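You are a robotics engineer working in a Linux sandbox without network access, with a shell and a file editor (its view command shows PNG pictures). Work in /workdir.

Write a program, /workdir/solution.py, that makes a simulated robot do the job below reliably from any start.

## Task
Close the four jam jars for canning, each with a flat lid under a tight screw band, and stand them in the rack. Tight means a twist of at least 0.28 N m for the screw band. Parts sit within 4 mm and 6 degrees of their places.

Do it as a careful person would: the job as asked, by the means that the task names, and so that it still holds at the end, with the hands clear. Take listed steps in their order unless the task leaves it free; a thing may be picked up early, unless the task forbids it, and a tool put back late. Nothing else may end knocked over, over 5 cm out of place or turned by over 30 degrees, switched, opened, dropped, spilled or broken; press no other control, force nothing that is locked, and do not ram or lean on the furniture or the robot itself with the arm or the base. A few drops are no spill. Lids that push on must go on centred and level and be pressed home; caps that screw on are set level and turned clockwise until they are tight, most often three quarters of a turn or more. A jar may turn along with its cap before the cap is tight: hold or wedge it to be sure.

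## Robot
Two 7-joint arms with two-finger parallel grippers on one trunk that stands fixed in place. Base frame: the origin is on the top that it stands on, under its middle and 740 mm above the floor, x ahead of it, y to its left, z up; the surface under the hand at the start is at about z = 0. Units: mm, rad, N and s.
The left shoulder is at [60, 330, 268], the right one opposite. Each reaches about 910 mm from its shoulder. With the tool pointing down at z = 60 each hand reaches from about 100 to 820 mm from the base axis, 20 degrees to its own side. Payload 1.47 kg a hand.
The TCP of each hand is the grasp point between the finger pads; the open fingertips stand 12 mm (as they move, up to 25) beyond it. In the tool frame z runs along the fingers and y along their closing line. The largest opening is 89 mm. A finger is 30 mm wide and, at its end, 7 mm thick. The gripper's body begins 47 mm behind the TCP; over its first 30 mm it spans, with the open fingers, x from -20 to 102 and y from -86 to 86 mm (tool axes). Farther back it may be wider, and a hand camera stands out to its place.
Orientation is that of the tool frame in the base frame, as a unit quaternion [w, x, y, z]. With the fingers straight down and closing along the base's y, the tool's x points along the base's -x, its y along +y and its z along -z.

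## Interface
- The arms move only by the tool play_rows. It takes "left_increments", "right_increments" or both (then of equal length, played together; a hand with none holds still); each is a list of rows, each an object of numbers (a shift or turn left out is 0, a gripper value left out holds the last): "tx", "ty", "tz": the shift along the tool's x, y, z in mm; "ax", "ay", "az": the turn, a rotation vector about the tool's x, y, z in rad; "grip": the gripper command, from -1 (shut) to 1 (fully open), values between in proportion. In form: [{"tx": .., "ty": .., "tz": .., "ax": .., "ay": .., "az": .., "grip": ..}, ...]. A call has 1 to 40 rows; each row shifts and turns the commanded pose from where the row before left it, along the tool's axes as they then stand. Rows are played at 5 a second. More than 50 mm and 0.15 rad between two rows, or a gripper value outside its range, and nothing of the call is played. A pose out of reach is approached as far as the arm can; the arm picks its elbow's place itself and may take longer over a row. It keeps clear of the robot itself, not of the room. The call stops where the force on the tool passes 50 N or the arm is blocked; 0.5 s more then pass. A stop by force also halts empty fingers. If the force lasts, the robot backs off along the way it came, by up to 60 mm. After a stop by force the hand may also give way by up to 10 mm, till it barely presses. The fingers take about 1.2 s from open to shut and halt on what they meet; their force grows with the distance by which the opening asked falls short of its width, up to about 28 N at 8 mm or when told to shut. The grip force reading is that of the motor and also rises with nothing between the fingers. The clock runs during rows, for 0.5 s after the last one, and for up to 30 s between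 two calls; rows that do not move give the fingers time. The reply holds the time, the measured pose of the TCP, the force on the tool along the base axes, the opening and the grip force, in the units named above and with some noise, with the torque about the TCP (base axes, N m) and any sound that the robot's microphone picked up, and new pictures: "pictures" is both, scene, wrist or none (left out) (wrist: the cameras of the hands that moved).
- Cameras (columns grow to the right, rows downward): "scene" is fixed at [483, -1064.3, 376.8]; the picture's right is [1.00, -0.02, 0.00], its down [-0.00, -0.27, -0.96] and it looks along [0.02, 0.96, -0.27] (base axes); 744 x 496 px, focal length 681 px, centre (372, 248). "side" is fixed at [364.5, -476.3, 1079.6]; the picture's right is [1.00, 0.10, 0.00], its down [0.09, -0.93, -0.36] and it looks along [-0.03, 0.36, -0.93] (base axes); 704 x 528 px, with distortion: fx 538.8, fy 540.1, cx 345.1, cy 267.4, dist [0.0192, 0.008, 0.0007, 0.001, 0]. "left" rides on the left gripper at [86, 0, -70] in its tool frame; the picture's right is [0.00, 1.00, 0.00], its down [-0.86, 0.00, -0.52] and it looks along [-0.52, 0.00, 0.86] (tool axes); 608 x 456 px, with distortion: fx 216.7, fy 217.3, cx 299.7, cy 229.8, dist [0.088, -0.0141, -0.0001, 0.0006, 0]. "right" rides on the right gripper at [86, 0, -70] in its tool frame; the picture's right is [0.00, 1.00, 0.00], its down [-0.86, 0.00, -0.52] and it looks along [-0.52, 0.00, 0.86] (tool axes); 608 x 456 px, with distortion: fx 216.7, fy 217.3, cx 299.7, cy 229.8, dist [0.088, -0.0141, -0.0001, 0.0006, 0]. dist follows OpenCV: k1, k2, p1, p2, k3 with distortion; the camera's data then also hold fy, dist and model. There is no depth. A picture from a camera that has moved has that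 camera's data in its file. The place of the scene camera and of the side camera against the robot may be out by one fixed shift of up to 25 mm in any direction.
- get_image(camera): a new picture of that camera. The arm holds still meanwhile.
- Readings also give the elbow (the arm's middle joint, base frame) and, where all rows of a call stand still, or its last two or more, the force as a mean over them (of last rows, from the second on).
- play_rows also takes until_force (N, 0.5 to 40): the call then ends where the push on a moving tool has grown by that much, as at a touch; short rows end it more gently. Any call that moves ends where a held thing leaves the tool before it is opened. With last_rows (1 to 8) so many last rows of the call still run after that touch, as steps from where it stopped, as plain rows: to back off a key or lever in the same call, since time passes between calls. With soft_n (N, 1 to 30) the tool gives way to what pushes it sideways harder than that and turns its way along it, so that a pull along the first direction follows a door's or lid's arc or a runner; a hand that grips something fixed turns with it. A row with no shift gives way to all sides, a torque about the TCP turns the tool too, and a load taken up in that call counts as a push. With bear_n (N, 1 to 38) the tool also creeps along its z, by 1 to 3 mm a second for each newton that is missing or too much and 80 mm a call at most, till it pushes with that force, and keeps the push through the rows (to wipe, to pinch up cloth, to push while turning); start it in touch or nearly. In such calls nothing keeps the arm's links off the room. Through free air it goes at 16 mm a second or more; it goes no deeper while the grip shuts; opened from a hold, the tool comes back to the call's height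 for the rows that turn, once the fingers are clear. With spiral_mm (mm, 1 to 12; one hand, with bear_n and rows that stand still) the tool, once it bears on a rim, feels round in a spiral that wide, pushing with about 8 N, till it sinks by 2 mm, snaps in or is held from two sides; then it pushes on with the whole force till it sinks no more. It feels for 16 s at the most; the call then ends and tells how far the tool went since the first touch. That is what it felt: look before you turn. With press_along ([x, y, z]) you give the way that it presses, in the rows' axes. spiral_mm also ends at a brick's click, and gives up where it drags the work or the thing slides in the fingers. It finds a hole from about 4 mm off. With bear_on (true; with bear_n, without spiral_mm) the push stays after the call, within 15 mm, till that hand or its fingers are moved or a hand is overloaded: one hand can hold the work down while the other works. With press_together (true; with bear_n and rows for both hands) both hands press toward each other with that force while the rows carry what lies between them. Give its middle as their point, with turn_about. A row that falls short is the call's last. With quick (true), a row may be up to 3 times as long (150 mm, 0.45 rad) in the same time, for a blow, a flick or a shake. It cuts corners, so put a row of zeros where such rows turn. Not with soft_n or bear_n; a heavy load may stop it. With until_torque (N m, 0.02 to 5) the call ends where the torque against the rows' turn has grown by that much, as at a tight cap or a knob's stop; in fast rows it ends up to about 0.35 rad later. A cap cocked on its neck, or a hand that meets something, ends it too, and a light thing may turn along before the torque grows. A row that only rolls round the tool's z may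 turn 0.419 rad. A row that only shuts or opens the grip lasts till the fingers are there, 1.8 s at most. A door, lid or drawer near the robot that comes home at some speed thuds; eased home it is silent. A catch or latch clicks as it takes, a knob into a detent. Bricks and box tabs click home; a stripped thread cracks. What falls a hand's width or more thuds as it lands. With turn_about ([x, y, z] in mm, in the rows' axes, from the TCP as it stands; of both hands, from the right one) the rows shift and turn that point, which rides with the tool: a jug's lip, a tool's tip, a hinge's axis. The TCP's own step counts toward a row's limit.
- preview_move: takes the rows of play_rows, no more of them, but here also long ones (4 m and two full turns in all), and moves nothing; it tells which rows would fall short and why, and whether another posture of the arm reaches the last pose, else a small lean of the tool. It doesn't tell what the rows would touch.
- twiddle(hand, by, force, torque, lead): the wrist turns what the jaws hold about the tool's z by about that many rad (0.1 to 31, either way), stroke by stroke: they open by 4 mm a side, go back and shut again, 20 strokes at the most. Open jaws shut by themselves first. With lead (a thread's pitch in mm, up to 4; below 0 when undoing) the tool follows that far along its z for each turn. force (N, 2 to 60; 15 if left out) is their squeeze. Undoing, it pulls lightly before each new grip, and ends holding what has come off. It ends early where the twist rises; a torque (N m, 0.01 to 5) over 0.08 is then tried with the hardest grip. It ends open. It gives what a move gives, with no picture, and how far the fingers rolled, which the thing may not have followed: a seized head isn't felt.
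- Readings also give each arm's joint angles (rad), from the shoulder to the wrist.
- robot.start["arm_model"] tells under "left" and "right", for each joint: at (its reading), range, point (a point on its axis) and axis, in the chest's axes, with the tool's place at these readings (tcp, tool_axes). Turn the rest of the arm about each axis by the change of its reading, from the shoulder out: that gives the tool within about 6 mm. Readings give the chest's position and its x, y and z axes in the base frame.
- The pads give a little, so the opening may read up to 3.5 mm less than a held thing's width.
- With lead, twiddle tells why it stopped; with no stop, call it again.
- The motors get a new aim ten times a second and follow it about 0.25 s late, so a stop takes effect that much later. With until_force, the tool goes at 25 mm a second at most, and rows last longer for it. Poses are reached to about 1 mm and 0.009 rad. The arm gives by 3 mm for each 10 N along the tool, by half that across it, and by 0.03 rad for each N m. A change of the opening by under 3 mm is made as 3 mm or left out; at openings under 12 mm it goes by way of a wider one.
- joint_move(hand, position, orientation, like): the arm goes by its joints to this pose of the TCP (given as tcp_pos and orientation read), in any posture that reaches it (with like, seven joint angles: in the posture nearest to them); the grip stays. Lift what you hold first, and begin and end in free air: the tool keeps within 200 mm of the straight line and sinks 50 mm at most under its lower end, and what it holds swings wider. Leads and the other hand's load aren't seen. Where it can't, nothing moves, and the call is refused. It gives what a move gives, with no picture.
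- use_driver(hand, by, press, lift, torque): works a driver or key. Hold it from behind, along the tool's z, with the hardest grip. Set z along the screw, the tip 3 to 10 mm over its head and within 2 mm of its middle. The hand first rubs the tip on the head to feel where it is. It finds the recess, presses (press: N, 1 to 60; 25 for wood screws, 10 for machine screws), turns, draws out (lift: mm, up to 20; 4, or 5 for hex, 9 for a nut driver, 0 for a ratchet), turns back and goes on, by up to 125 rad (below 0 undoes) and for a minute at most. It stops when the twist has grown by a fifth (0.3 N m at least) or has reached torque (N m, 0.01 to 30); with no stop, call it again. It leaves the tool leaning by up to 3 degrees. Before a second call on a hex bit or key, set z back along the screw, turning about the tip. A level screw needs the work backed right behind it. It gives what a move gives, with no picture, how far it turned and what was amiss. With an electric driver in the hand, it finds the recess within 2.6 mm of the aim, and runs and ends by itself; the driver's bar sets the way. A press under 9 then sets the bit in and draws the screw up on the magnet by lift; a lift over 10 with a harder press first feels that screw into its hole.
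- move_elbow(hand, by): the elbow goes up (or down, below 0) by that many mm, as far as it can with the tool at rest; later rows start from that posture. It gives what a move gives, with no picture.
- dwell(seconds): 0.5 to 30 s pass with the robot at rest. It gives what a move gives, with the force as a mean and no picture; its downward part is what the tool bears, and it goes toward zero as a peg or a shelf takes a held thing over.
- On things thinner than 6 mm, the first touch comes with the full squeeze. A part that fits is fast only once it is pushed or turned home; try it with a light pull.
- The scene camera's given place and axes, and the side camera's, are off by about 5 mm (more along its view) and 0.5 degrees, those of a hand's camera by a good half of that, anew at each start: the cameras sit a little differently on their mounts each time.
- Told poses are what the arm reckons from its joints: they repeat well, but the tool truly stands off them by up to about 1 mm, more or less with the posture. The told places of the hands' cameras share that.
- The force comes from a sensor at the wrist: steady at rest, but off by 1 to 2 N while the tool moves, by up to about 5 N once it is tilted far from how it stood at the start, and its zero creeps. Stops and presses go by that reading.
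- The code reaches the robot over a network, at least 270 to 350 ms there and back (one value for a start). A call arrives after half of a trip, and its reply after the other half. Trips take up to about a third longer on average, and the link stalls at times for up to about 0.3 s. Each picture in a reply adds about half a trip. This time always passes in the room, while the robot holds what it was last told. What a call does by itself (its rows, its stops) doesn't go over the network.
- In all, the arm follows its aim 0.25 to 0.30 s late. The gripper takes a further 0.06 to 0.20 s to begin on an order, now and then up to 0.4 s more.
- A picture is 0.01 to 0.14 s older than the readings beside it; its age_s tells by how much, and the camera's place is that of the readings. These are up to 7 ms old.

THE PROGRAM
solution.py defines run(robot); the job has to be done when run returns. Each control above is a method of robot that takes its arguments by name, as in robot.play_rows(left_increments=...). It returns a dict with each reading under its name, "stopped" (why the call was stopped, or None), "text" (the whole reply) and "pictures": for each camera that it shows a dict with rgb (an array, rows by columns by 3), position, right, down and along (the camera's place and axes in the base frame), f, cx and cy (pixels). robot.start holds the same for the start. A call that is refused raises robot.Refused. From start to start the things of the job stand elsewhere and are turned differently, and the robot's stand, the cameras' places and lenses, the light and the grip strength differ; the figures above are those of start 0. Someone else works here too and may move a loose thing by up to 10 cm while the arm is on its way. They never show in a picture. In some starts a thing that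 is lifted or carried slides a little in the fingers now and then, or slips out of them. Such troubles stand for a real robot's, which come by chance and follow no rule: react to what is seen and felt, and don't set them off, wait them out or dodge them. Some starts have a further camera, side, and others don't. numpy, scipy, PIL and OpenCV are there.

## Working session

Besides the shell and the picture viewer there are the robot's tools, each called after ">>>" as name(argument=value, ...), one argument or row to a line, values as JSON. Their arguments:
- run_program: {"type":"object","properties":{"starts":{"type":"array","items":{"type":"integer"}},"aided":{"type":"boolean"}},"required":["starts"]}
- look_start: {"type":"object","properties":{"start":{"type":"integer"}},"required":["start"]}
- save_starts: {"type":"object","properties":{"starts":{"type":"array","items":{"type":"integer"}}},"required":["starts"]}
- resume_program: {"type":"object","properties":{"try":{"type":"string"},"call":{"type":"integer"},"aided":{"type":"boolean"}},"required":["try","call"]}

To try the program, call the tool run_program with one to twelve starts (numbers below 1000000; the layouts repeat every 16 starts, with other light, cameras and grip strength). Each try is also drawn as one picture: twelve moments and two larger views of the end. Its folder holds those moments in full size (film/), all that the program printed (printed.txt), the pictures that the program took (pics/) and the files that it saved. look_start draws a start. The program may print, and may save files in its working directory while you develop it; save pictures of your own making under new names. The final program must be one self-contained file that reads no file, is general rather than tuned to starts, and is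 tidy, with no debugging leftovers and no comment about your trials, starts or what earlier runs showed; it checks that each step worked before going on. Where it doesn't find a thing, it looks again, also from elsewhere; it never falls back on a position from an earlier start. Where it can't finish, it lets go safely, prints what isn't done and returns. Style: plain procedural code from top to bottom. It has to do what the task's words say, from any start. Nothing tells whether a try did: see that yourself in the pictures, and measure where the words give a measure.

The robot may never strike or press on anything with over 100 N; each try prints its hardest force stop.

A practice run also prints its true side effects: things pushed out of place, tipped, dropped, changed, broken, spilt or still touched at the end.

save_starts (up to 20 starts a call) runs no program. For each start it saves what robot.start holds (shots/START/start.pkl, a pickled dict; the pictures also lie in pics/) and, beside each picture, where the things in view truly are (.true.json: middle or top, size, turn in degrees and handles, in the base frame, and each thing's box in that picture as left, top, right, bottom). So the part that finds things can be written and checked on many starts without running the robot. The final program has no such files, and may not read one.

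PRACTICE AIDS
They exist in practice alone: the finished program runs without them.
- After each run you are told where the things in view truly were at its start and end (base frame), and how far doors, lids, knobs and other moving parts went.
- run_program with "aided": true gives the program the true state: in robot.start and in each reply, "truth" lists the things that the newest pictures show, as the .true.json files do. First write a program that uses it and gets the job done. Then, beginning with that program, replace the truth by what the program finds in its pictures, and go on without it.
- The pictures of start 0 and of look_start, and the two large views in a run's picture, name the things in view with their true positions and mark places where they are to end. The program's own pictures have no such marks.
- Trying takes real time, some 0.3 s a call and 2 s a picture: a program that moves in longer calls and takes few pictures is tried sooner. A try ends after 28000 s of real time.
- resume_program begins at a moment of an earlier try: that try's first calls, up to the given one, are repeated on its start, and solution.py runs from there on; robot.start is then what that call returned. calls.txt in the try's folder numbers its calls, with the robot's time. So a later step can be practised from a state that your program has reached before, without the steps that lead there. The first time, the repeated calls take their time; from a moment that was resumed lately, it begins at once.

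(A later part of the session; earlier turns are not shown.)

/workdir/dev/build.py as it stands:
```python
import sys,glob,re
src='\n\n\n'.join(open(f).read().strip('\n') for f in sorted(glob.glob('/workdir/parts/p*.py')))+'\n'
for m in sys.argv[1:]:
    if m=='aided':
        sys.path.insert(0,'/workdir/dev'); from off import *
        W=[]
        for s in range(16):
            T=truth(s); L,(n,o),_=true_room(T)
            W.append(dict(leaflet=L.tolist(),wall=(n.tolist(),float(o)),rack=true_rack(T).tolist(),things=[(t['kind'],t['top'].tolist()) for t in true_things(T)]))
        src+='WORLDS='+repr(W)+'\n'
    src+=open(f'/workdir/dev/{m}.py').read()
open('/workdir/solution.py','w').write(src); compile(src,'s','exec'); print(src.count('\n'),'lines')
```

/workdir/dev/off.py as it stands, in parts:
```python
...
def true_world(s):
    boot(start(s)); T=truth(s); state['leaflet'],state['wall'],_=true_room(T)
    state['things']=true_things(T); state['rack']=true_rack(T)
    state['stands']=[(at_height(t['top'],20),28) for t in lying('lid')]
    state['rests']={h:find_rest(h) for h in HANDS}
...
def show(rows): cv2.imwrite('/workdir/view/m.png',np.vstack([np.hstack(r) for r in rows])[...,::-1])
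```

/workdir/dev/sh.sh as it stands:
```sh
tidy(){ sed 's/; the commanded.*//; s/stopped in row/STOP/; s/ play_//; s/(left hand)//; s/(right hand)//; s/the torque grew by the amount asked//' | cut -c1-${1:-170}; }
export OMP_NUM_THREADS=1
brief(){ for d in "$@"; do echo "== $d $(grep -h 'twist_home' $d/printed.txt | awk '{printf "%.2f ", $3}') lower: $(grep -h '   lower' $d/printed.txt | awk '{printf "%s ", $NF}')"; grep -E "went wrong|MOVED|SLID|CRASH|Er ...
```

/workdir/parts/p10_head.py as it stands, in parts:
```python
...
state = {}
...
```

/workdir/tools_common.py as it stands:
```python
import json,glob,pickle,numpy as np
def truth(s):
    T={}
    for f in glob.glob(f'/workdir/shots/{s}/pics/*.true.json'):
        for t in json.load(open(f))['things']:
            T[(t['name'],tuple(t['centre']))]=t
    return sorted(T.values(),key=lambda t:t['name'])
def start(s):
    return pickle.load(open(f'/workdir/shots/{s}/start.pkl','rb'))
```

```bash
cd /workdir; . dev/sh.sh; grep -n -A14 "^TURN_OVER" runs/015_start3/printed.txt | tidy 170 | head -70
```

```text
61:TURN_OVER right (real 107)
62-  [51] l grip0.57 t=94.8 p=[289.4, 330.1, 419.7] yaw=0 F=[0.17, -0.15, -0.31] Tz=0.0 w=69.9  
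63-  [52] r joint t=97.8 p=[161.2, -69.2, 240.1] yaw=91 F=[-0.2, 0.1, 0.3] Tz=0.0 w=53.1  
64-  [53] r joint t=99.4 p=[300.9, -15.1, 323.2] yaw=84 F=[-0.4, -0.1, 0.2] Tz=-0.03 w=53.1  
65-  [54] r joint t=100.9 p=[382.1, 6.0, 398.1] yaw=89 F=[-0.8, -0.2, 0.0] Tz=-0.09 w=53.1  
66-  [55] r joint t=102.5 p=[392.6, 5.2, 424.9] yaw=108 F=[-1.1, 0.0, 0.3] Tz=-0.14 w=53.1  
67-  [56] r joint t=104.1 p=[334.6, -16.9, 380.3] yaw=0 F=[-0.7, -0.1, 0.0] Tz=-0.11 w=53.1  
68-  [58] l joint t=107.1 p=[335.0, 109.9, 379.6] yaw=0 F=[0.6, -1.3, -0.6] Tz=-0.09 w=69.9  
69-  [60] l x18 force6 t=112.0 p=[334.4, 21.6, 379.9] yaw=0 F=[0.8, -1.2, -0.5] Tz=-0.12 w=69.9  
70-  [61] l grip0.12 t=114.2 p=[334.4, 22.2, 379.2] yaw=0 F=[1.03, -0.92, -0.52] Tz=-0.14 w=53.1  
71-  [62] r grip0.57 t=115.7 p=[334.5, -17.4, 379.7] yaw=45 F=[-0.6, -0.45, 0.78] Tz=-0.1 w=69.9  
72-  [63] r x5 t=117.2 p=[334.4, -69.5, 379.3] yaw=0 F=[-0.6, -0.3, -0.1] Tz=-0.1 w=69.9 STOP 4 : the held thing left the tool
73-TROUBLE in turn_over the right hand was stopped on its way
74-A step went wrong: the right hand was stopped on its way
75-MAKE_SAFE (real 141)
--
104:TURN_OVER left (real 191)
105-  [88] r grip0.57 t=165.6 p=[235.8, -478.1, 419.5] yaw=-40 F=[-0.32, -0.06, 0.26] Tz=0.01 w=69.9  
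106-  [89] l joint t=167.3 p=[411.7, -107.9, 166.5] yaw=-44 F=[0.1, 0.0, -0.4] Tz=0.0 w=52.7  
107-  [90] l joint t=169.0 p=[451.4, -113.2, 226.8] yaw=-47 F=[-0.2, -0.7, -0.7] Tz=0.07 w=52.7  
108-  [91] l joint t=170.6 p=[448.7, -97.6, 304.2] yaw=-53 F=[0.5, -0.2, -0.5] Tz=-0.04 w=52.7  
109-  [92] l joint t=172.3 p=[401.3, -59.1, 380.5] yaw=0 F=[0.6, -0.8, -0.8] Tz=-0.01 w=52.7  
110-  [94] r joint t=175.0 p=[463.0, -171.1, 379.8] yaw=29 F=[-0.3, -0.4, -0.5] Tz=-0.08 w=69.9  
111-  [96] r x18 force6 t=179.8 p=[420.2, -94.4, 379.8] yaw=29 F=[-0.2, -0.8, -0.4] Tz=-0.11 w=69.9  
112-  [97] r grip0.12 t=181.7 p=[420.3, -94.3, 380.3] yaw=29 F=[-0.2, -0.92, 0.94] Tz=-0.11 w=52.7  
113-  [98] l grip0.57 t=183.3 p=[401.8, -59.1, 379.9] yaw=104 F=[0.55, -0.69, -1.43] Tz=-0.03 w=69.9  
114-  [99] l x5 t=185.1 p=[368.3, 3.0, 379.8] yaw=149 F=[0.7, -1.0, -0.7] Tz=-0.04 w=69.9  
115-SET_ASIDE right (real 221)
116-  [100] l joint t=187.0 p=[421.7, 4.8, 329.5] yaw=-56 F=[0.4, -0.3, -0.3] Tz=0.0 w=69.9  
117-  [101] l joint t=188.4 p=[431.7, 19.0, 305.9] yaw=-50 F=[0.4, -0.1, -0.5] Tz=-0.02 w=69.9  {'QERR': [-0.03, 0.0, 0.01, -0.01, -0.08, -0.0, 0.07]}
118-  [102] l joint t=189.8 p=[426.0, 39.4, 283.3] yaw=-45 F=[0.3, -0.1, -0.3] Tz=0.0 w=69.9  
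--
139:TURN_OVER right (real 285)
140-  [122] l grip0.71 t=232.3 p=[290.0, 330.1, 420.0] yaw=-0 F=[0.32, 0.04, -0.26] Tz=-0.01 w=76.0  
141-  [123] r joint t=234.7 p=[254.6, -129.0, 240.0] yaw=64 F=[-0.3, -0.7, 0.2] Tz=-0.01 w=60.5  
142-  [124] r joint t=236.4 p=[380.4, -93.1, 313.2] yaw=64 F=[-0.4, -0.7, -0.1] Tz=0.0 w=60.5  
143-  [125] r joint t=238.0 p=[439.7, -50.8, 382.2] yaw=74 F=[-0.8, -1.2, -0.1] Tz=-0.01 w=60.5  
144-  [126] r joint t=239.6 p=[423.0, -14.9, 410.9] yaw=95 F=[-1.0, -0.4, -0.3] Tz=-0.1 w=60.5  
145-  [127] r joint t=241.2 p=[334.2, -8.5, 380.0] yaw=-18 F=[-0.4, -1.2, -0.1] Tz=-0.08 w=60.5  
146-  [129] l joint t=244.1 p=[334.8, 110.0, 379.9] yaw=0 F=[1.2, -1.5, -0.6] Tz=-0.2 w=76.0  
147-  [131] l x18 force6 t=248.9 p=[334.9, 23.9, 379.8] yaw=0 F=[1.1, -1.2, -0.6] Tz=-0.17 w=76.0  
148-  [132] l grip-1.00 t=251.5 p=[334.8, 24.1, 379.7] yaw=0 F=[1.14, -1.09, -0.6] Tz=-0.09 w=60.5  
149-  [133] r grip0.71 t=252.9 p=[334.7, -8.8, 379.7] yaw=-45 F=[-0.62, -1.24, 0.91] Tz=-0.12 w=75.6  
150-  [134] r x5 t=254.8 p=[333.9, -78.8, 380.2] yaw=-45 F=[-0.6, -1.2, 0.1] Tz=-0.11 w=75.6  
151-SET_ASIDE left (real 327)
152-  [135] r joint t=257.1 p=[478.3, -343.5, 428.4] yaw=-76 F=[-1.1, -1.9, 0.3] Tz=0.04 w=75.6  
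153-  [136] r joint t=258.9 p=[387.3, -668.0, 378.0] yaw=-113 F=[-1.1, -1.5, 0.5] Tz=0.2 w=75.6  
--
282:TURN_OVER right (real 579)
283-  [237] l grip0.71 t=470.1 p=[290.0, 330.0, 419.7] yaw=0 F=[0.11, -0.11, -0.27] Tz=-0.01 w=76.0  
284-  [238] r joint t=471.6 p=[380.9, 22.9, 232.7] yaw=71 F=[-0.8, -1.7, 0.0] Tz=0.06 w=60.5  
285-  [239] r joint t=473.2 p=[386.7, 30.3, 327.7] yaw=81 F=[-0.8, -1.8, -0.2] Tz=0.04 w=60.5  
286-  [240] r joint t=474.6 p=[329.3, 25.0, 396.7] yaw=96 F=[-0.7, -2.0, -0.3] Tz=-0.01 w=60.5  
287-  [241] r joint t=476.2 p=[224.2, -8.9, 430.5] yaw=135 F=[-0.7, -2.0, -0.4] Tz=-0.12 w=60.5  
288-  [242] r joint t=477.9 p=[335.0, -8.3, 380.4] yaw=0 F=[-0.7, -2.0, -0.4] Tz=-0.12 w=60.5  
289-  [244] l joint t=480.9 p=[335.1, 110.3, 379.7] yaw=0 F=[0.8, -1.3, -0.6] Tz=-0.14 w=76.0  
290-  [246] l x18 force6 t=485.6 p=[334.7, 23.1, 379.5] yaw=0 F=[0.9, -1.3, -0.5] Tz=-0.15 w=76.0  
291-  [247] l grip-1.00 t=487.8 p=[334.7, 23.5, 379.6] yaw=0 F=[0.87, -1.23, -0.36] Tz=-0.13 w=60.5  
292-  [248] r grip0.71 t=489.2 p=[335.2, -9.0, 380.2] yaw=0 F=[-0.84, -2.0, -0.02] Tz=-0.15 w=75.6  
293-  [249] r x5 t=491.1 p=[334.9, -79.1, 379.9] yaw=0 F=[-1.0, -1.7, -0.2] Tz=-0.17 w=75.6  
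294-RUN_BAND_DOWN left jar[329.1 -58.6  78.3] (real 615)
295-  [250] r dwell t=492.6 p=[335.1, -79.1, 379.9] yaw=0 F=[-0.78, -1.84, -0.15] Tz=-0.13 w=75.6  
296-  [251] r joint t=494.8 p=[420.5, -122.6, 565.0] yaw=-164 F=[-0.6, -2.0, 0.0] Tz=0.0 w=75.6  
```

```bash
cd /workdir; . dev/sh.sh; sed -n 74,103p runs/015_start3/printed.txt | tidy 190; echo ......; sed -n 160,200p runs/015_start0/printed.txt | tidy 200
```

```text
A step went wrong: the right hand was stopped on its way
MAKE_SAFE (real 141)
  [64] r dwell t=118.5 p=[334.5, -69.5, 379.4] yaw=0 F=[-0.56, -0.17, -0.02] Tz=-0.1 w=69.9  
  [65] l grip0.12 t=119.6 p=[334.2, 22.0, 379.6] yaw=0 F=[0.83, -1.25, -0.62] Tz=-0.12 w=49.6  
NOTE_DROPPED left (real 143)
  [66] l grip0.71 t=121.2 p=[334.2, 22.0, 379.5] yaw=0 F=[0.82, -1.25, -0.62] Tz=-0.11 w=75.6  
SURVEY 0 (real 144)
  [67] l joint t=124.3 p=[290.2, 330.2, 420.3] yaw=-0 F=[-0.1, 0.2, -0.2] Tz=0.0 w=75.6  
  [68] r joint t=126.1 p=[334.3, 40.7, 429.8] yaw=180 F=[-0.3, -0.7, -0.1] Tz=-0.08 w=69.9  
  [69] r joint t=127.9 p=[392.2, 66.9, 460.6] yaw=20 F=[-0.5, -0.5, -0.2] Tz=-0.07 w=69.9  
  [70] r joint t=129.4 p=[394.6, 77.7, 427.8] yaw=7 F=[-0.6, -0.3, 0.0] Tz=-0.05 w=69.9  
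  [71] r joint t=131.0 p=[332.7, 72.8, 338.6] yaw=-4 F=[-0.4, 0.3, 0.2] Tz=-0.04 w=69.9  
  [72] r joint t=132.5 p=[204.6, 43.0, 240.0] yaw=-16 F=[-0.3, 0.0, -0.2] Tz=0.0 w=69.9  
  [73] r joint t=134.4 p=[334.2, 21.8, 249.2] yaw=-74 F=[-0.2, 0.0, 0.0] Tz=0.0 w=69.9  
  [74] picture p019 right
  [75] r joint t=138.5 p=[334.1, 21.9, 250.1] yaw=52 F=[-0.2, 0.1, 0.3] Tz=0.0 w=69.9  
  [76] picture p020 right
  [77] r joint t=142.6 p=[334.2, 21.9, 249.8] yaw=178 F=[-0.3, -0.2, 0.1] Tz=0.0 w=69.9  {'QERR': [0.1, -0.0, -0.1, 0.0, -0.01, 0.0, 0.01]}
  [78] picture p021 right
   STOCK missing 0 lid[332, -87, 5] rack [ 379.9 -201.     0.8]
TAKE left lid[332. -87.   5.] 0.0 (real 168)
  [79] l grip0.57 t=145.1 p=[290.4, 329.8, 420.0] yaw=-0 F=[0.07, 0.0, -0.06] Tz=0.0 w=69.5  
  [80] r joint t=148.6 p=[235.8, -478.0, 419.9] yaw=-40 F=[-0.3, -0.1, 0.6] Tz=0.0 w=69.9  
  [81] l joint t=151.7 p=[332.6, -86.6, 134.8] yaw=-43 F=[0.1, 0.1, 0.1] Tz=0.0 w=69.5  
  [83] picture p022 left
   pin lid [332.9 -89.3   5. ] by [ 0.9 -2.3  0. ] [('lid', [332.0, -89.0, 2.0], 0, -14.0)]
  [84] l x3 force6 t=157.7 p=[332.8, -89.7, 57.3] yaw=-43 F=[0.1, 0.0, -0.1] Tz=-0.01 w=69.5  
  [85] l x9 force6 t=160.3 p=[332.4, -89.5, 22.0] yaw=-43 F=[0.3, 0.0, 0.0] Tz=0.01 w=69.5  
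  [86] l grip0.12 t=162.4 p=[332.9, -89.6, 22.6] yaw=-43 F=[-0.46, 0.12, 1.58] Tz=0.0 w=52.7  
  [87] l x6 t=164.5 p=[332.1, -88.8, 134.6] yaw=-43 F=[-0.1, 0.0, -0.2] Tz=-0.01 w=52.7  
......
  [143] r joint t=282.1 p=[253.8, -107.1, 134.7] yaw=-20 F=[0.1, 0.2, 0.7] Tz=0.0 w=69.5  
  [145] picture p026 right
   pin lid UPTURNED [ 254.3 -106.7    5. ] by [0.  0.4 0. ] [('lid', [254.0, -106.0, 2.0], 180, -11.0)]
  [146] r x3 force6 t=287.2 p=[254.4, -106.8, 56.9] yaw=-20 F=[-0.2, 0.2, 0.3] Tz=0.0 w=69.5  
  [147] r x9 force6 t=289.9 p=[254.6, -106.4, 22.3] yaw=-20 F=[0.1, 0.0, 0.5] Tz=0.01 w=69.5  
  [148] r grip0.12 t=291.7 p=[254.7, -106.4, 23.1] yaw=-20 F=[-0.22, -0.35, 2.29] Tz=0.0 w=52.4  
  [149] r x6 t=293.8 p=[254.5, -106.9, 134.9] yaw=-20 F=[-0.1, -0.2, 0.3] Tz=0.0 w=52.4  
TURN_OVER right (real 396)
  [150] l grip0.57 t=295.0 p=[99.0, 556.4, 420.0] yaw=80 F=[-0.13, 0.33, -0.15] Tz=0.02 w=70.4  
  [151] r joint t=296.8 p=[410.3, -48.0, 192.2] yaw=-5 F=[0.4, 0.4, 0.3] Tz=-0.01 w=52.4  
  [152] r joint t=298.5 p=[476.2, 19.2, 256.0] yaw=16 F=[0.5, 0.7, 0.5] Tz=-0.04 w=52.4  
  [153] r joint t=300.1 p=[466.0, 46.7, 316.6] yaw=39 F=[-0.2, 1.0, 0.8] Tz=-0.06 w=52.4  
  [154] r joint t=301.8 p=[409.6, -18.2, 380.5] yaw=0 F=[-0.2, 0.4, 1.1] Tz=-0.03 w=50.4  
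  [156] l joint t=303.4 p=[99.0, 556.5, 420.1] yaw=80 F=[0.1, 0.6, -0.1] Tz=0.02 w=70.4 stopped : the held thing left the tool
TROUBLE in turn_over the left arm was stopped on its way
A step went wrong: the left arm was stopped on its way
MAKE_SAFE (real 409)
  [157] l dwell t=304.8 p=[99.0, 556.4, 420.0] yaw=80 F=[0.01, 0.55, -0.1] Tz=0.02 w=70.4  
  [158] r grip0.12 t=305.8 p=[409.6, -18.3, 380.4] yaw=0 F=[-0.14, 0.51, 1.03] Tz=-0.05 w=49.5  
NOTE_DROPPED right (real 411)
  [159] r grip0.71 t=307.5 p=[409.6, -18.3, 380.4] yaw=0 F=[-0.13, 0.53, 1.0] Tz=-0.02 w=75.7  
SURVEY 0 (real 413)
  [160] r joint t=309.0 p=[409.6, 91.9, 430.5] yaw=0 F=[0.2, 0.3, 1.5] Tz=0.02 w=75.7  
  [161] r joint t=310.7 p=[494.7, 129.3, 381.5] yaw=58 F=[0.5, 0.9, 0.6] Tz=0.02 w=75.7  
  [162] r joint t=312.3 p=[533.2, 84.1, 331.7] yaw=34 F=[0.3, 0.6, 0.4] Tz=-0.02 w=75.9  {'QERR': [-0.12, 0.0, 0.12, 0.0, -0.04, -0.0, 0.03]}
  [163] r joint t=314.0 p=[484.4, 9.1, 276.5] yaw=17 F=[0.4, 0.6, 0.3] Tz=-0.02 w=75.9  
  [164] r joint t=315.6 p=[338.1, -43.1, 239.8] yaw=8 F=[0.1, 0.0, 0.1] Tz=0.01 w=75.7  
  [165] r joint t=318.4 p=[409.5, -18.1, 250.3] yaw=-84 F=[0.3, 0.1, 0.1] Tz=0.01 w=75.9  {'QERR': [-0.11, 0.0, 0.11, -0.0, 0.0, 0.0, 0.0]}
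  [166] picture p027 right
  [167] r joint t=322.4 p=[409.1, -18.4, 249.8] yaw=42 F=[0.1, 0.0, 0.4] Tz=0.0 w=75.9  {'QERR': [-0.12, -0.0, 0.12, 0.0, 0.0, -0.0, 0.0]}
  [168] picture p028 right
  [169] r joint t=326.5 p=[409.6, -18.3, 249.6] yaw=168 F=[-0.1, 0.3, 0.5] Tz=0.0 w=75.7  {'QERR': [-0.13, -0.0, 0.12, 0.0, 0.0, -0.01, -0.0]}
  [170] picture p029 right
   STOCK missing 0 lid[350, 174, 5] rack [ 431.5 -120.     2. ]
TAKE right lid[350. 174.   5.] 0.0 (real 434)
  [171] r grip0.57 t=330.6 p=[409.5, -18.3, 249.6] yaw=168 F=[-0.01, 0.1, 0.39] Tz=0.01 w=69.5  
  [172] r joint t=333.4 p=[349.8, 174.0, 134.7] yaw=102 F=[-0.4, 0.0, 0.6] Tz=0.01 w=69.5  
  [174] picture p030 right
   pin lid [351.9 176.3   5. ] by [1.9 2.3 0. ] [('lid', [351.0, 177.0, 2.0], 0, 108.0)]
  [175] r x3 force6 t=338.7 p=[351.8, 176.1, 56.9] yaw=102 F=[0.0, 0.1, 0.3] Tz=0.01 w=69.5  
  [176] r x9 force6 t=341.4 p=[352.4, 176.9, 21.9] yaw=102 F=[0.2, 0.5, 0.7] Tz=0.0 w=69.5  
```

```bash
cd /workdir; . dev/sh.sh; for s in 0 2 3 6; do echo == $s; grep -A5 "pin lid" runs/015_start$s/printed.txt | grep -E "pin lid|force6|grip0.12" | tidy 170; done | head -90
```

```text
== 0
   pin lid [183.4  97.3  25. ] by [-1.6 -1.7  0. ] [('lid', [182.0, 98.0, 22.0], 0, -45.0)]
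  [48] r x2 force6 t=87.7 p=[183.1, 97.3, 76.8] yaw=171 F=[-0.2, -0.2, 0.3] Tz=0.01 w=70.0  
  [49] r x9 force6 t=90.3 p=[183.3, 97.0, 41.7] yaw=171 F=[0.1, -0.1, 0.1] Tz=0.0 w=70.0  
  [50] r grip0.12 t=92.9 p=[183.2, 97.0, 41.9] yaw=171 F=[0.02, -0.11, 0.56] Tz=0.0 w=52.4  
   pin lid UPTURNED [ 254.3 -107.1    5. ] by [ 0.3 -2.1  0. ] [('lid', [254.0, -106.0, 2.0], 180, -11.0)]
   pin lid UPTURNED [ 254.3 -106.7    5. ] by [0.  0.4 0. ] [('lid', [254.0, -106.0, 2.0], 180, -11.0)]
  [146] r x3 force6 t=287.2 p=[254.4, -106.8, 56.9] yaw=-20 F=[-0.2, 0.2, 0.3] Tz=0.0 w=69.5  
  [147] r x9 force6 t=289.9 p=[254.6, -106.4, 22.3] yaw=-20 F=[0.1, 0.0, 0.5] Tz=0.01 w=69.5  
  [148] r grip0.12 t=291.7 p=[254.7, -106.4, 23.1] yaw=-20 F=[-0.22, -0.35, 2.29] Tz=0.0 w=52.4  
   pin lid [351.9 176.3   5. ] by [1.9 2.3 0. ] [('lid', [351.0, 177.0, 2.0], 0, 108.0)]
  [175] r x3 force6 t=338.7 p=[351.8, 176.1, 56.9] yaw=102 F=[0.0, 0.1, 0.3] Tz=0.01 w=69.5  
  [176] r x9 force6 t=341.4 p=[352.4, 176.9, 21.9] yaw=102 F=[0.2, 0.5, 0.7] Tz=0.0 w=69.5  
  [177] r grip0.12 t=343.4 p=[351.9, 176.4, 22.9] yaw=102 F=[0.61, -0.08, 1.99] Tz=0.01 w=52.8  
== 2
   pin lid [182.8 -96.2  25. ] by [ 0.8 -0.2  0. ] [('lid', [182.0, -98.0, 22.0], 0, -135.0)]
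  [54] l x2 force6 t=104.3 p=[183.5, -96.0, 77.6] yaw=-60 F=[-0.1, -0.2, 0.0] Tz=0.0 w=70.1  
  [55] l x9 force6 t=107.0 p=[183.4, -95.6, 41.7] yaw=-60 F=[0.0, 0.0, -0.1] Tz=0.01 w=70.1  
  [56] l grip0.12 t=109.3 p=[183.5, -95.5, 41.8] yaw=-60 F=[0.0, -0.03, 0.24] Tz=0.0 w=52.4  
   pin lid UPTURNED [509.8 106.9   5. ] by [-2.2 -1.1  0. ] [('lid', [510.0, 105.0, 2.0], 180, 3.0)]
  [174] l x3 force6 t=359.7 p=[509.6, 106.7, 56.9] yaw=-109 F=[0.2, -0.1, 0.3] Tz=0.03 w=69.8  
  [175] l x9 force6 t=362.4 p=[510.0, 106.6, 23.3] yaw=-109 F=[0.1, 0.1, 2.6] Tz=0.03 w=69.8  
  [176] l grip0.12 t=363.8 p=[513.0, 105.6, 26.8] yaw=-109 F=[1.48, -0.43, 5.98] Tz=0.03 w=50.5  
   pin lid UPTURNED [550.3  81.8   5. ] by [-0.7 -2.2  0. ] [('lid', [551.0, 80.0, 2.0], 180, 3.0)]
  [195] l x3 force6 t=400.4 p=[548.5, 83.2, 59.3] yaw=140 F=[0.2, -0.2, 0.5] Tz=0.02 w=70.1  
  [196] l x9 force6 t=403.1 p=[548.6, 83.6, 24.4] yaw=140 F=[0.1, 0.0, 0.5] Tz=0.02 w=70.1  
  [197] l grip0.12 t=404.6 p=[549.3, 83.9, 25.8] yaw=140 F=[0.36, 0.32, 1.44] Tz=0.01 w=50.5  
   pin lid [523.2 382.4  25. ] by [-0.8  1.4  0. ] [('lid', [525.0, 381.0, 22.0], 0, -135.0)]
  [205] l x2 force6 t=424.1 p=[523.1, 382.4, 76.6] yaw=-8 F=[0.4, 0.0, 0.0] Tz=0.03 w=70.4  
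  [206] l x9 force6 t=426.7 p=[523.2, 382.4, 41.6] yaw=-8 F=[0.4, -0.3, 0.4] Tz=0.03 w=70.4  
  [207] l grip0.12 t=428.6 p=[523.2, 382.4, 41.8] yaw=-8 F=[0.31, -0.33, 0.54] Tz=0.03 w=52.4  
== 3
   pin lid [ 524.9 -450.2   25. ] by [ 0.9 -0.2  0. ] [('lid', [525.0, -451.0, 22.0], 0, -45.0)]
  [47] r x2 force6 t=86.9 p=[524.7, -449.5, 76.9] yaw=69 F=[-0.3, 0.0, 0.5] Tz=0.01 w=69.9  
  [48] r x9 force6 t=89.5 p=[524.9, -450.1, 41.9] yaw=69 F=[-0.2, -0.1, 0.4] Tz=0.01 w=69.9  
  [49] r grip0.12 t=91.4 p=[525.0, -450.1, 42.2] yaw=69 F=[-0.35, -0.11, 0.64] Tz=0.01 w=53.1  
   pin lid [332.9 -89.3   5. ] by [ 0.9 -2.3  0. ] [('lid', [332.0, -89.0, 2.0], 0, -14.0)]
  [84] l x3 force6 t=157.7 p=[332.8, -89.7, 57.3] yaw=-43 F=[0.1, 0.0, -0.1] Tz=-0.01 w=69.5  
  [85] l x9 force6 t=160.3 p=[332.4, -89.5, 22.0] yaw=-43 F=[0.3, 0.0, 0.0] Tz=0.01 w=69.5  
  [86] l grip0.12 t=162.4 p=[332.9, -89.6, 22.6] yaw=-43 F=[-0.46, 0.12, 1.58] Tz=0.0 w=52.7  
   pin lid UPTURNED [254.7 -75.3   5. ] by [ 0.7 -0.3  0. ] [('lid', [255.0, -75.0, 2.0], 180, 168.0)]
  [184] l x3 force6 t=360.0 p=[254.5, -75.6, 56.9] yaw=-134 F=[0.4, -0.2, 0.1] Tz=-0.01 w=69.5  
  [185] l x9 force6 t=362.6 p=[254.9, -74.9, 22.1] yaw=-134 F=[0.4, -0.1, 0.0] Tz=-0.01 w=69.5  
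  [186] l grip0.12 t=364.1 p=[255.1, -76.0, 24.2] yaw=-134 F=[-0.07, 0.53, 2.26] Tz=0.0 w=50.4  
   pin lid UPTURNED [256.5 -77.2   5. ] by [ 1.7 -1.9  0. ] [('lid', [256.0, -77.0, 2.0], 180, 169.0)]
  [194] l x3 force6 t=381.3 p=[256.4, -76.8, 56.8] yaw=-134 F=[0.3, -0.1, -0.1] Tz=0.0 w=69.5  
  [195] l x9 force6 t=383.9 p=[256.4, -77.2, 21.6] yaw=-134 F=[0.5, 0.1, -0.1] Tz=0.0 w=69.5  
  [196] l grip0.12 t=386.6 p=[257.0, -78.0, 24.4] yaw=-134 F=[0.07, 0.46, 2.97] Tz=0.0 w=50.0 STOP 1 : the held thing left the tool
   pin lid UPTURNED [261.8 -82.1   5. ] by [ 5.4 -4.9  0. ] [('lid', [262.0, -82.0, 2.0], 180, 170.0)]
  [204] l x3 force6 t=405.5 p=[259.6, -81.5, 59.2] yaw=-9 F=[0.1, 0.1, 0.1] Tz=0.0 w=69.9  
  [205] l x9 force6 t=408.2 p=[259.3, -81.3, 24.3] yaw=-9 F=[0.4, 0.0, -0.2] Tz=0.0 w=69.9  
  [206] l grip0.12 t=409.7 p=[259.3, -81.8, 25.5] yaw=-9 F=[0.24, -0.08, 0.72] Tz=0.02 w=50.0  
   pin lid [ 592.9 -382.    25. ] by [-0.1 -1.   0. ] [('lid', [592.0, -383.0, 22.0], 0, -45.0)]
  [215] r x2 force6 t=429.3 p=[592.5, -382.1, 76.3] yaw=22 F=[-0.6, -1.5, 0.2] Tz=0.0 w=69.5  
  [216] r x9 force6 t=432.0 p=[592.7, -382.1, 41.6] yaw=22 F=[-0.6, -1.3, 0.1] Tz=-0.01 w=69.5  
  [217] r grip0.12 t=434.3 p=[592.5, -382.0, 41.8] yaw=22 F=[-0.59, -1.45, 0.47] Tz=0.0 w=53.1  
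== 6
   pin lid [522.5 242.9  25. ] by [1.5 2.9 0. ] [('lid', [522.0, 242.0, 22.0], 0, -135.0)]
  [58] l x2 force6 t=110.8 p=[522.5, 243.4, 77.1] yaw=-39 F=[0.5, 0.1, 0.0] Tz=0.01 w=69.8  
  [59] l x9 force6 t=113.5 p=[522.8, 243.1, 41.7] yaw=-39 F=[0.4, 0.1, 0.1] Tz=0.01 w=69.8  
  [60] l grip0.12 t=115.4 p=[522.6, 243.1, 42.0] yaw=-39 F=[0.19, 0.06, 0.3] Tz=0.01 w=52.6  
   pin lid UPTURNED [481.1  75.7   5. ] by [-0.9  0.7  0. ] []
  [176] l x3 force6 t=363.3 p=[480.9, 75.6, 57.4] yaw=-17 F=[0.4, 0.1, -0.2] Tz=0.0 w=69.4  
  [177] l x9 force6 t=365.9 p=[480.9, 76.1, 21.8] yaw=-17 F=[0.1, 0.0, 0.3] Tz=0.0 w=69.4  
  [178] l grip0.12 t=368.8 p=[482.0, 74.8, 25.0] yaw=-17 F=[-0.52, -0.26, 3.73] Tz=0.01 w=51.1 STOP 1 : the held thing left the tool
   pin lid UPTURNED [482.7  79.6   5. ] by [-2.3  1.6  0. ] []
  [218] l x3 force6 t=449.2 p=[482.8, 79.7, 57.4] yaw=-17 F=[-0.1, 0.2, 0.2] Tz=0.0 w=69.8  
  [219] l x9 force6 t=451.9 p=[482.4, 79.9, 21.8] yaw=-17 F=[0.3, 0.4, 0.2] Tz=0.01 w=69.8  
  [220] l grip0.12 t=454.4 p=[483.8, 78.7, 24.9] yaw=-17 F=[-0.13, -0.33, 3.44] Tz=0.01 w=50.3 STOP 1 : the held thing left the tool
   pin lid UPTURNED [485.5  84.6   5. ] by [2.8 5.  0. ] []
  [228] l x3 force6 t=472.8 p=[485.4, 85.0, 56.9] yaw=-17 F=[0.2, -0.1, 0.1] Tz=0.01 w=70.6  
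  [229] l x9 force6 t=475.5 p=[485.8, 84.6, 21.7] yaw=-17 F=[0.3, 0.0, 0.0] Tz=0.01 w=70.6  
  [230] l grip0.12 t=477.7 p=[486.0, 84.6, 24.7] yaw=-17 F=[-0.64, 0.12, 4.45] Tz=0.05 w=50.7  
   pin lid [454.7 310.4  25. ] by [-1.2  3.6  0. ] []
  [238] l x2 force6 t=497.6 p=[454.7, 310.3, 76.8] yaw=-3 F=[0.4, 0.0, -0.1] Tz=0.01 w=69.8  
  [239] l x9 force6 t=500.2 p=[454.6, 310.5, 41.9] yaw=-3 F=[0.1, 0.3, 0.1] Tz=0.0 w=69.8  
  [240] l grip0.12 t=501.8 p=[454.6, 310.5, 42.2] yaw=-3 F=[0.16, 0.15, 0.28] Tz=0.01 w=52.6  
```

```bash
cd /workdir; . dev/sh.sh; cat dev/mkprobe.py; grep -n -B6 -A1 "\[176\]" runs/015_start6/printed.txt | tidy 170; sed -n 172,180p runs/015_start6/calls.txt
```

```text
"""usage: mkprobe.py RUN PIC body.py : solution.py = parts + log + state of that logged picture + body (def probe())"""
import sys,pickle,base64,subprocess,zlib
run,pic,body=sys.argv[1:]
subprocess.run(['python','/workdir/dev/build.py','log'])
s=pickle.load(open(f'/workdir/runs/{run}/start.pkl','rb')); D=pickle.load(open(f'/workdir/runs/{run}/{pic}.pkl','rb'))
blob=base64.b64encode(zlib.compress(pickle.dumps(({k:s[k] for k in('arm_model','chest position')},D['state'])))).decode()
open('/workdir/solution.py','a').write(f'''
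def run(robot):
    import base64, zlib
    s, st = pickle.loads(zlib.decompress(base64.b64decode("{blob}")))
    DEV["keys"] = set(robot.start)
    state.update(robot=robot, reading=robot.start, arms={{h: read_arm(s, h) for h in HANDS}}, post=string_balls(POST_CAPSULES), rack_found=True, searches=0, jar=None, busy=None, footprints=[t["top"] for t in st["things"]])
    state.update(st)
    state["aims"] = {{h: (place_of(h), axes_of(h)) for h in HANDS}}
    state["rests"] = {{h: find_rest(h) for h in HANDS}}
    try: probe()
    except Exception: print(traceback.format_exc())
'''+open(body).read())
189-  [170] r joint t=351.4 p=[339.5, -330.7, 400.2] yaw=24 F=[0.0, 0.3, 0.0] Tz=0.0 w=75.7  
190-  [171] r joint t=354.1 p=[99.1, -446.4, 470.7] yaw=-80 F=[-0.4, 0.2, -0.2] Tz=-0.01 w=75.7  
191-  [172] r joint t=355.6 p=[98.5, -556.8, 420.1] yaw=-80 F=[-0.7, 0.0, -0.2] Tz=-0.01 w=75.7  
192-  [173] l joint t=358.1 p=[481.7, 75.0, 134.3] yaw=-17 F=[0.3, 0.6, -0.1] Tz=0.0 w=69.4  
193-  [175] picture p033 left
194-   pin lid UPTURNED [481.1  75.7   5. ] by [-0.9  0.7  0. ] []
195:  [176] l x3 force6 t=363.3 p=[480.9, 75.6, 57.4] yaw=-17 F=[0.4, 0.1, -0.2] Tz=0.0 w=69.4  
196-  [177] l x9 force6 t=365.9 p=[480.9, 76.1, 21.8] yaw=-17 F=[0.1, 0.0, 0.3] Tz=0.0 w=69.4  
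172 358.1 s joint_move
173 358.5 s preview_move
174 358.8 s get_image
175 363.3 s play_rows
176 365.9 s play_rows
177 368.8 s play_rows
178 370.8 s play_rows
179 372.3 s play_rows
180 376.3 s joint_move
```

```bash
cd /workdir; . dev/sh.sh; grep -n -B8 -A6 "forearm" runs/015_start0/printed.txt | cut -c1-260 | head -40; grep -n -B12 -A6 -m1 "fell short" runs/015_start3/printed.txt | cut -c1-260
```

```text
225-  [196] r play_ x6 t=378.2 p=[180.5, -61.7, 135.4] yaw=107 F=[0.2, 0.1, 0.4] Tz=-0.01 w=60.1  
226-TURN_OVER right (real 498)
227-  [197] l play_ grip0.71 t=379.5 p=[99.2, 556.3, 419.9] yaw=80 F=[-0.13, 0.32, -0.33] Tz=0.01 w=76.3  
228-  [198] r joint t=381.2 p=[337.3, 22.0, 191.2] yaw=97 F=[0.1, 0.4, 0.3] Tz=0.0 w=60.1  
229-  [199] r joint t=382.8 p=[417.7, 78.8, 255.1] yaw=103 F=[0.6, -0.3, 0.7] Tz=0.07 w=60.1  {'QERR': [0.06, -0.0, -0.04, 0.01, 0.08, 0.0, -0.08]}
230-  [200] r joint t=384.5 p=[435.7, 81.4, 315.7] yaw=116 F=[0.3, 0.5, 0.7] Tz=0.03 w=60.1  
231-  [201] r joint t=386.1 p=[410.0, -8.5, 380.1] yaw=90 F=[0.1, 0.5, 0.8] Tz=0.0 w=60.1  
232-  [203] l joint t=388.1 p=[99.5, 445.6, 470.6] yaw=80 F=[-0.4, 0.3, 0.0] Tz=0.02 w=76.3  
233:  [204] l joint t=394.4 p=[393.4, 106.9, 650.5] yaw=4 F=[0.3, 0.2, 0.3] Tz=-0.06 w=76.3 stopped (left hand): the arm was blocked (forearm on something outside); the commanded pose is now the measure {'the left forearm leant on something, up to 76 N': '', '
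234-TROUBLE in turn_over the left arm was stopped on its way
235-A step went wrong: the left arm was stopped on its way
236-MAKE_SAFE (real 525)
237:  [205] l dwell t=395.7 p=[393.2, 106.9, 650.4] yaw=4 F=[0.28, 0.34, 0.32] Tz=-0.08 w=76.3  {'the left forearm leant on something, up to 15 N': '', 'hardest press of base, trunk or arm so far': '76 N', 'stops so far': 1}
238:  [206] r play_ grip-1.00 t=396.7 p=[409.7, -8.2, 380.0] yaw=-90 F=[0.07, 0.6, 1.19] Tz=0.0 w=60.1  {'the left forearm leant on something, up to 5 N': '', 'hardest press of base, trunk or arm so far': '76 N', 'stops so far': 1}
239-SURVEY 0 (real 528)
240-TURN_OVER right (real 528)
241:  [207] l play_ grip0.71 t=397.8 p=[393.2, 106.9, 650.4] yaw=4 F=[0.3, 0.36, 0.34] Tz=-0.06 w=76.3  {'the left forearm leant on something, up to 5 N': '', 'hardest press of base, trunk or arm so far': '76 N', 'stops so far': 1}
242:  [208] l joint t=400.3 p=[253.3, 132.1, 804.1] yaw=-76 F=[1.0, 0.5, 0.7] Tz=-0.13 w=76.3  {'the left forearm leant on something, up to 9 N': '', 'hardest press of base, trunk or arm so far': '76 N', 'stops so far': 1}
243-  [209] l joint t=402.6 p=[8.9, 470.4, 987.4] yaw=-148 F=[1.5, 1.1, 1.2] Tz=-0.03 w=76.3  {'hardest press of base, trunk or arm so far': '76 N', 'stops so far': 1}
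244-  [210] l joint t=404.9 p=[-165.9, 547.7, 975.8] yaw=-98 F=[0.4, 1.6, 0.9] Tz=-0.06 w=76.3  {'hardest press of base, trunk or arm so far': '76 N', 'stops so far': 1}
245-  [211] l joint t=406.3 p=[-112.6, 609.7, 988.4] yaw=-105 F=[-0.1, 1.6, 0.8] Tz=-0.15 w=76.3  {'hardest press of base, trunk or arm so far': '76 N', 'stops so far': 1}
246-  [212] l joint t=407.7 p=[-107.4, 701.9, 926.6] yaw=-117 F=[-0.4, 1.7, -0.1] Tz=-0.22 w=76.3  {'hardest press of base, trunk or arm so far': '76 N', 'stops so far': 1, 'QERR': [0.01, -0.01, 0.02, 0.01, 0.08, 0.0, -0.1]}
247-  [213] l joint t=409.2 p=[-5.2, 712.2, 889.9] yaw=-119 F=[-0.3, 1.3, -0.3] Tz=-0.26 w=76.3  {'hardest press of base, trunk or arm so far': '76 N', 'stops so far': 1}
248-  [214] l joint t=411.4 p=[74.4, 721.3, 809.0] yaw=-120 F=[-1.1, 1.5, -0.5] Tz=-0.37 w=76.3  {'hardest press of base, trunk or arm so far': '76 N', 'stops so far': 1}
486-  [387] l joint t=759.2 p=[226.3, -80.7, 134.6] yaw=-129 F=[0.0, 0.2, -0.1] Tz=0.0 w=60.5  {'QERR': [-0.1, 0.0, 0.1, -0.0, -0.0, 0.0, -0.0]}
487-  [389] picture p088 left
488-   hold [-1.3 -0.4  8.7] by [-1.6 -0.1  0.2] lean -0.010 [('lid', array([-1.7, -0.9, 15.6]), 0, 23.0), ('band', array([-1. , -0.2, 15.6]), 0, 49.0)]
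489-  [390] l play_ x4 t=762.1 p=[193.2, -120.7, 134.3] yaw=-129 F=[0.0, 0.1, -0.2] Tz=-0.01 w=60.5  
490-  [391] l play_ x21 force4 t=765.1 p=[194.9, -120.9, 91.6] yaw=-129 F=[0.1, 0.6, 0.0] Tz=-0.02 w=60.5 stopped in row 11 (left hand): F; the commanded pose now lies on the row's line, as far along as the tool got 
491-   lower [ 195.  -120.    14.5] -> 68.4
492-TROUBLE in set_aside the place for the band is not free
493-A step went wrong: the place for the band is not free
494-MAKE_SAFE (real 1286)
495-  [392] l dwell t=766.5 p=[194.1, -120.3, 91.5] yaw=-129 F=[0.42, 0.37, 0.03] Tz=-0.01 w=60.5  
496-  [393] l play_ grip-1.00 t=767.6 p=[194.1, -120.3, 91.5] yaw=-129 F=[0.0, 0.59, 0.08] Tz=-0.02 w=60.5  
497-  [394] l play_ x11 t=770.2 p=[194.1, -120.9, 177.1] yaw=-129 F=[-0.1, 0.1, -0.2] Tz=-0.01 w=60.5  {'left hand out of reach, approached as far as the arm can': 'row 9 (row 9: the arm would meet the other arm; short by 4.0 mm and 0.0 rad)'}
498:TROUBLE in make_safe the left hand fell short
499-A step went wrong: the left hand fell short
500-MAKE_SAFE (real 1297)
501-  [395] l dwell t=771.6 p=[194.1, -120.7, 176.8] yaw=-129 F=[-0.18, 0.09, -0.23] Tz=-0.02 w=60.5  
502-  [396] l play_ grip-1.00 t=772.6 p=[194.1, -120.7, 176.8] yaw=-129 F=[-0.18, 0.09, -0.2] Tz=-0.01 w=60.5  
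503-  [397] l play_ x3 t=773.7 p=[194.1, -120.7, 176.8] yaw=-129 F=[-0.2, 0.1, -0.1] Tz=-0.01 w=60.5  {'left hand out of reach, approached as far as the arm can': 'row 1 (row 1: the arm would meet the other arm; short by 8.0 mm and 0.0 rad)'}
504-TROUBLE in make_safe the left hand fell short
```

```bash
cd /workdir/dev; grep -m1 "forearm" ../runs/015_start0/printed.txt | cut -c200-900; cat > /tmp/a.py <<'E'
from off import *
ims=[]
for s in (0,1,2,3):
    true_world(s); print(s,state['wall'],state['leaflet'])
    ims.append(start(s)['pictures']['scene']['rgb'])
ims=[cv2.resize(i,(744,496)) for i in ims]
show([ims[:2],ims[2:]])
E
cp /tmp/a.py _a.py; python _a.py
```

```text
{'the left forearm leant on something, up to 76 N': '', 'hardest press of base, trunk or arm so far': '76 N', 'stops so far': 1, 'stopped (left hand)': 'the arm was blocked (forearm on something outside); the commanded pose is now the measured one', 'QERR': [2.06, -0.51, -0.94, -0.57, -4.42, -2.47, -2.26]}
0 (array([0.71, 0.71, 0.  ]), np.float64(609.9066376115481)) [643.     9.    -0.84]
1 (array([0., 1., 0.]), np.float64(460.0)) [418.   339.     0.03]
2 (array([ 0.71, -0.71,  0.  ]), np.float64(609.9066376115481)) [639.   -46.    -2.25]
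3 (array([0.71, 0.71, 0.  ]), np.float64(560.0556095378965)) [524.    41.    -0.84]
```

View /workdir/view/m.png

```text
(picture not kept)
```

```bash
cd /workdir/dev; cat > _a.py <<'E'
import glob,re
n=0
for f in sorted(glob.glob('/workdir/runs/*/printed.txt')):
    L=open(f).read().split('\n'); ctx=''
    for i,l in enumerate(L):
        if l[:1].isupper(): ctx=l[:30]
        n+=' joint t=' in l
        m=re.search(r"'QERR': (\[.*?\])",l)
        if m:
            q=eval(m.group(1))
            if max(map(abs,q))>0.3: print(f[14:26],ctx,l[:62],q)
print(n)
E
python _a.py; grep -c REFUSED ../runs/01[345]*/printed.txt | grep -v ":0"
```

```text
010_start34/ TAKE left lid[185. -96.  25.]    [222] l joint t=485.3 p=[183.2, -96.2, 135.4] yaw=-60 F=[0.0 [-0.33, 0.0, 0.34, -0.0, -0.02, 0.0, 0.02]
010_start38/ TAKE right jar[ 71.  -69.   78   [71] r joint t=149.4 p=[145.4, -369.1, 890.9] yaw=56 F=[0.2, [1.53, 0.25, 0.26, -0.05, -1.37, 1.21, 0.28]
010_start39/ RUN_BAND_DOWN right jar[ 448.9   [185] r joint t=378.4 p=[473.6, -405.0, 135.6] yaw=120 F=[0. [0.34, -0.0, -0.34, 0.0, -0.01, 0.0, 0.01]
011_start49/ STOW right 2 (real 2262)   [378] r joint t=907.7 p=[407.9, -22.3, 199.2] yaw=134 F=[-0. [-0.34, 0.0, 0.34, 0.0, -0.01, -0.0, 0.01]
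011_start59/ PUT_LID right jar[ 707. -249.    [253] r joint t=608.4 p=[450.8, 28.2, 142.0] yaw=42 F=[-5.4, [0.58, -0.23, 0.04, 0.32, -0.01, -0.08, 0.01]
011_start62/ TIGHTEN left (real 465)   [88] r joint t=194.5 p=[372.8, 113.3, 254.5] yaw=-125 F=[0.0 [-0.55, 0.26, 0.65, -0.01, 0.11, -0.03, -0.4]
011_start62/ TIGHTEN left (real 975)   [183] r joint t=385.0 p=[372.7, 112.8, 254.2] yaw=-127 F=[0. [-0.55, 0.26, 0.65, -0.01, 0.12, -0.03, -0.39]
011_start62/ TIGHTEN left (real 1469)   [273] r joint t=579.5 p=[372.4, 113.0, 254.2] yaw=-126 F=[0. [-0.56, 0.26, 0.66, -0.01, 0.11, -0.03, -0.4]
011_start62/ TIGHTEN left (real 2057)   [400] r joint t=829.8 p=[372.4, 112.6, 254.6] yaw=-126 F=[0. [0.46, 0.17, -0.54, -0.0, -0.09, -0.01, 0.29]
011_start63/ TAKE left band[ -10.  -117.      [63] l joint t=145.1 p=[65.7, -84.8, 128.4] yaw=-96 F=[-0.1, [0.49, 0.01, -0.49, -0.01, -0.01, 0.01, 0.0]
011_start63/ RUN_BAND_DOWN left jar[ 176.7    [73] l joint t=166.8 p=[348.6, -112.1, 212.5] yaw=11 F=[-0.1 [-0.33, -0.0, 0.33, 0.0, 0.01, -0.0, -0.01]
013_start67/ SURVEY 0 (real 1040)   [275] r joint t=567.4 p=[539.8, -419.0, 330.4] yaw=-137 F=[0 [0.32, 0.0, -0.32, -0.0, 0.01, 0.0, -0.0]
013_start67/ SURVEY 0 (real 1405)   [331] r joint t=682.4 p=[540.5, -418.6, 329.9] yaw=-137 F=[- [0.33, -0.0, -0.34, 0.0, 0.01, -0.0, -0.01]
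013_start75/ PUT_LID right jar[315.   74.7    [75] r joint t=152.2 p=[287.3, 32.5, 134.8] yaw=58 F=[0.0, 0 [-0.54, -0.0, 0.54, 0.0, 0.01, 0.0, -0.01]
014_start88/ STOW right 0 (real 1920)   [393] l joint t=817.9 p=[146.6, 472.6, 503.3] yaw=-4 F=[0.2, [-0.49, 0.18, 0.07, -0.01, 0.21, 0.04, -0.37]
014_start89/ TAKE left lid[218. -60.  25.]    [224] l joint t=474.2 p=[217.9, -59.9, 134.8] yaw=-96 F=[0.4 [-0.44, -0.0, 0.44, -0.0, 0.02, 0.0, -0.01]
014_start92/ RUN_BAND_DOWN left jar[394.6 1   [471] l joint t=1048.9 p=[396.1, 65.3, 135.1] yaw=92 F=[-0.3 [-0.44, 0.0, 0.45, -0.0, 0.0, 0.0, -0.01]
014_start94/ TIGHTEN left (real 259)   [96] r joint t=198.5 p=[372.3, 112.9, 254.9] yaw=-126 F=[0.0 [-0.56, 0.25, 0.66, -0.01, 0.11, -0.02, -0.39]
014_start94/ TIGHTEN left (real 752)   [183] r joint t=397.6 p=[372.9, 112.2, 253.9] yaw=-125 F=[0. [-0.56, 0.25, 0.65, -0.01, 0.1, -0.02, -0.39]
014_start94/ TAKE left lid[182. -93.  25.]    [230] l joint t=488.0 p=[182.7, -92.7, 134.9] yaw=-46 F=[0.4 [-0.39, 0.0, 0.39, -0.0, -0.02, 0.0, 0.01]
014_start94/ TIGHTEN left (real 1311)   [303] r joint t=632.2 p=[372.8, 112.8, 254.7] yaw=-126 F=[0. [-0.55, 0.26, 0.65, -0.01, 0.1, -0.03, -0.39]
014_start94/ TIGHTEN left (real 1859)   [414] r joint t=857.9 p=[372.4, 112.4, 254.1] yaw=-127 F=[0. [-0.56, 0.26, 0.66, -0.01, 0.12, -0.03, -0.4]
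014_start94/ STOW left 2 (real 2047)   [443] r joint t=908.2 p=[356.3, -295.3, 478.4] yaw=-121 F=[0 [0.34, 0.23, -0.09, -0.02, -0.3, 0.1, 0.28]
015_start0/p TURN_OVER right (real 111)   [60] l joint t=113.0 p=[300.1, 110.1, 609.8] yaw=-0 F=[0.3,  [1.86, -0.24, -0.72, -0.49, -4.43, -2.44, -2.45]
015_start0/p TURN_OVER right (real 240)   [105] l joint t=205.5 p=[299.7, 110.4, 609.7] yaw=0 F=[0.3,  [1.84, -0.23, -0.73, -0.48, -4.39, -2.44, -2.49]
015_start0/p TURN_OVER right (real 396)   [156] l joint t=303.4 p=[99.0, 556.5, 420.1] yaw=80 F=[0.1,  [-0.0, 0.21, -0.05, 0.1, -0.04, -0.31, -0.05]
015_start0/p TURN_OVER right (real 498)   [204] l joint t=394.4 p=[393.4, 106.9, 650.5] yaw=4 F=[0.3,  [2.06, -0.51, -0.94, -0.57, -4.42, -2.47, -2.26]
015_start0/p TURN_OVER right (real 528)   [219] l joint t=423.7 p=[300.2, 109.8, 609.9] yaw=-0 F=[0.1, [1.84, -0.23, -0.73, -0.49, -4.39, -2.44, -2.5]
5637
../runs/013_start64/printed.txt:2
../runs/013_start67/printed.txt:11
../runs/013_start70/printed.txt:2
../runs/014_start81/printed.txt:11
../runs/014_start87/printed.txt:10
../runs/014_start88/printed.txt:1
../runs/014_start90/printed.txt:24
../runs/014_start94/printed.txt:4
../runs/015_start3/printed.txt:1
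../runs/015_start6/printed.txt:2
```

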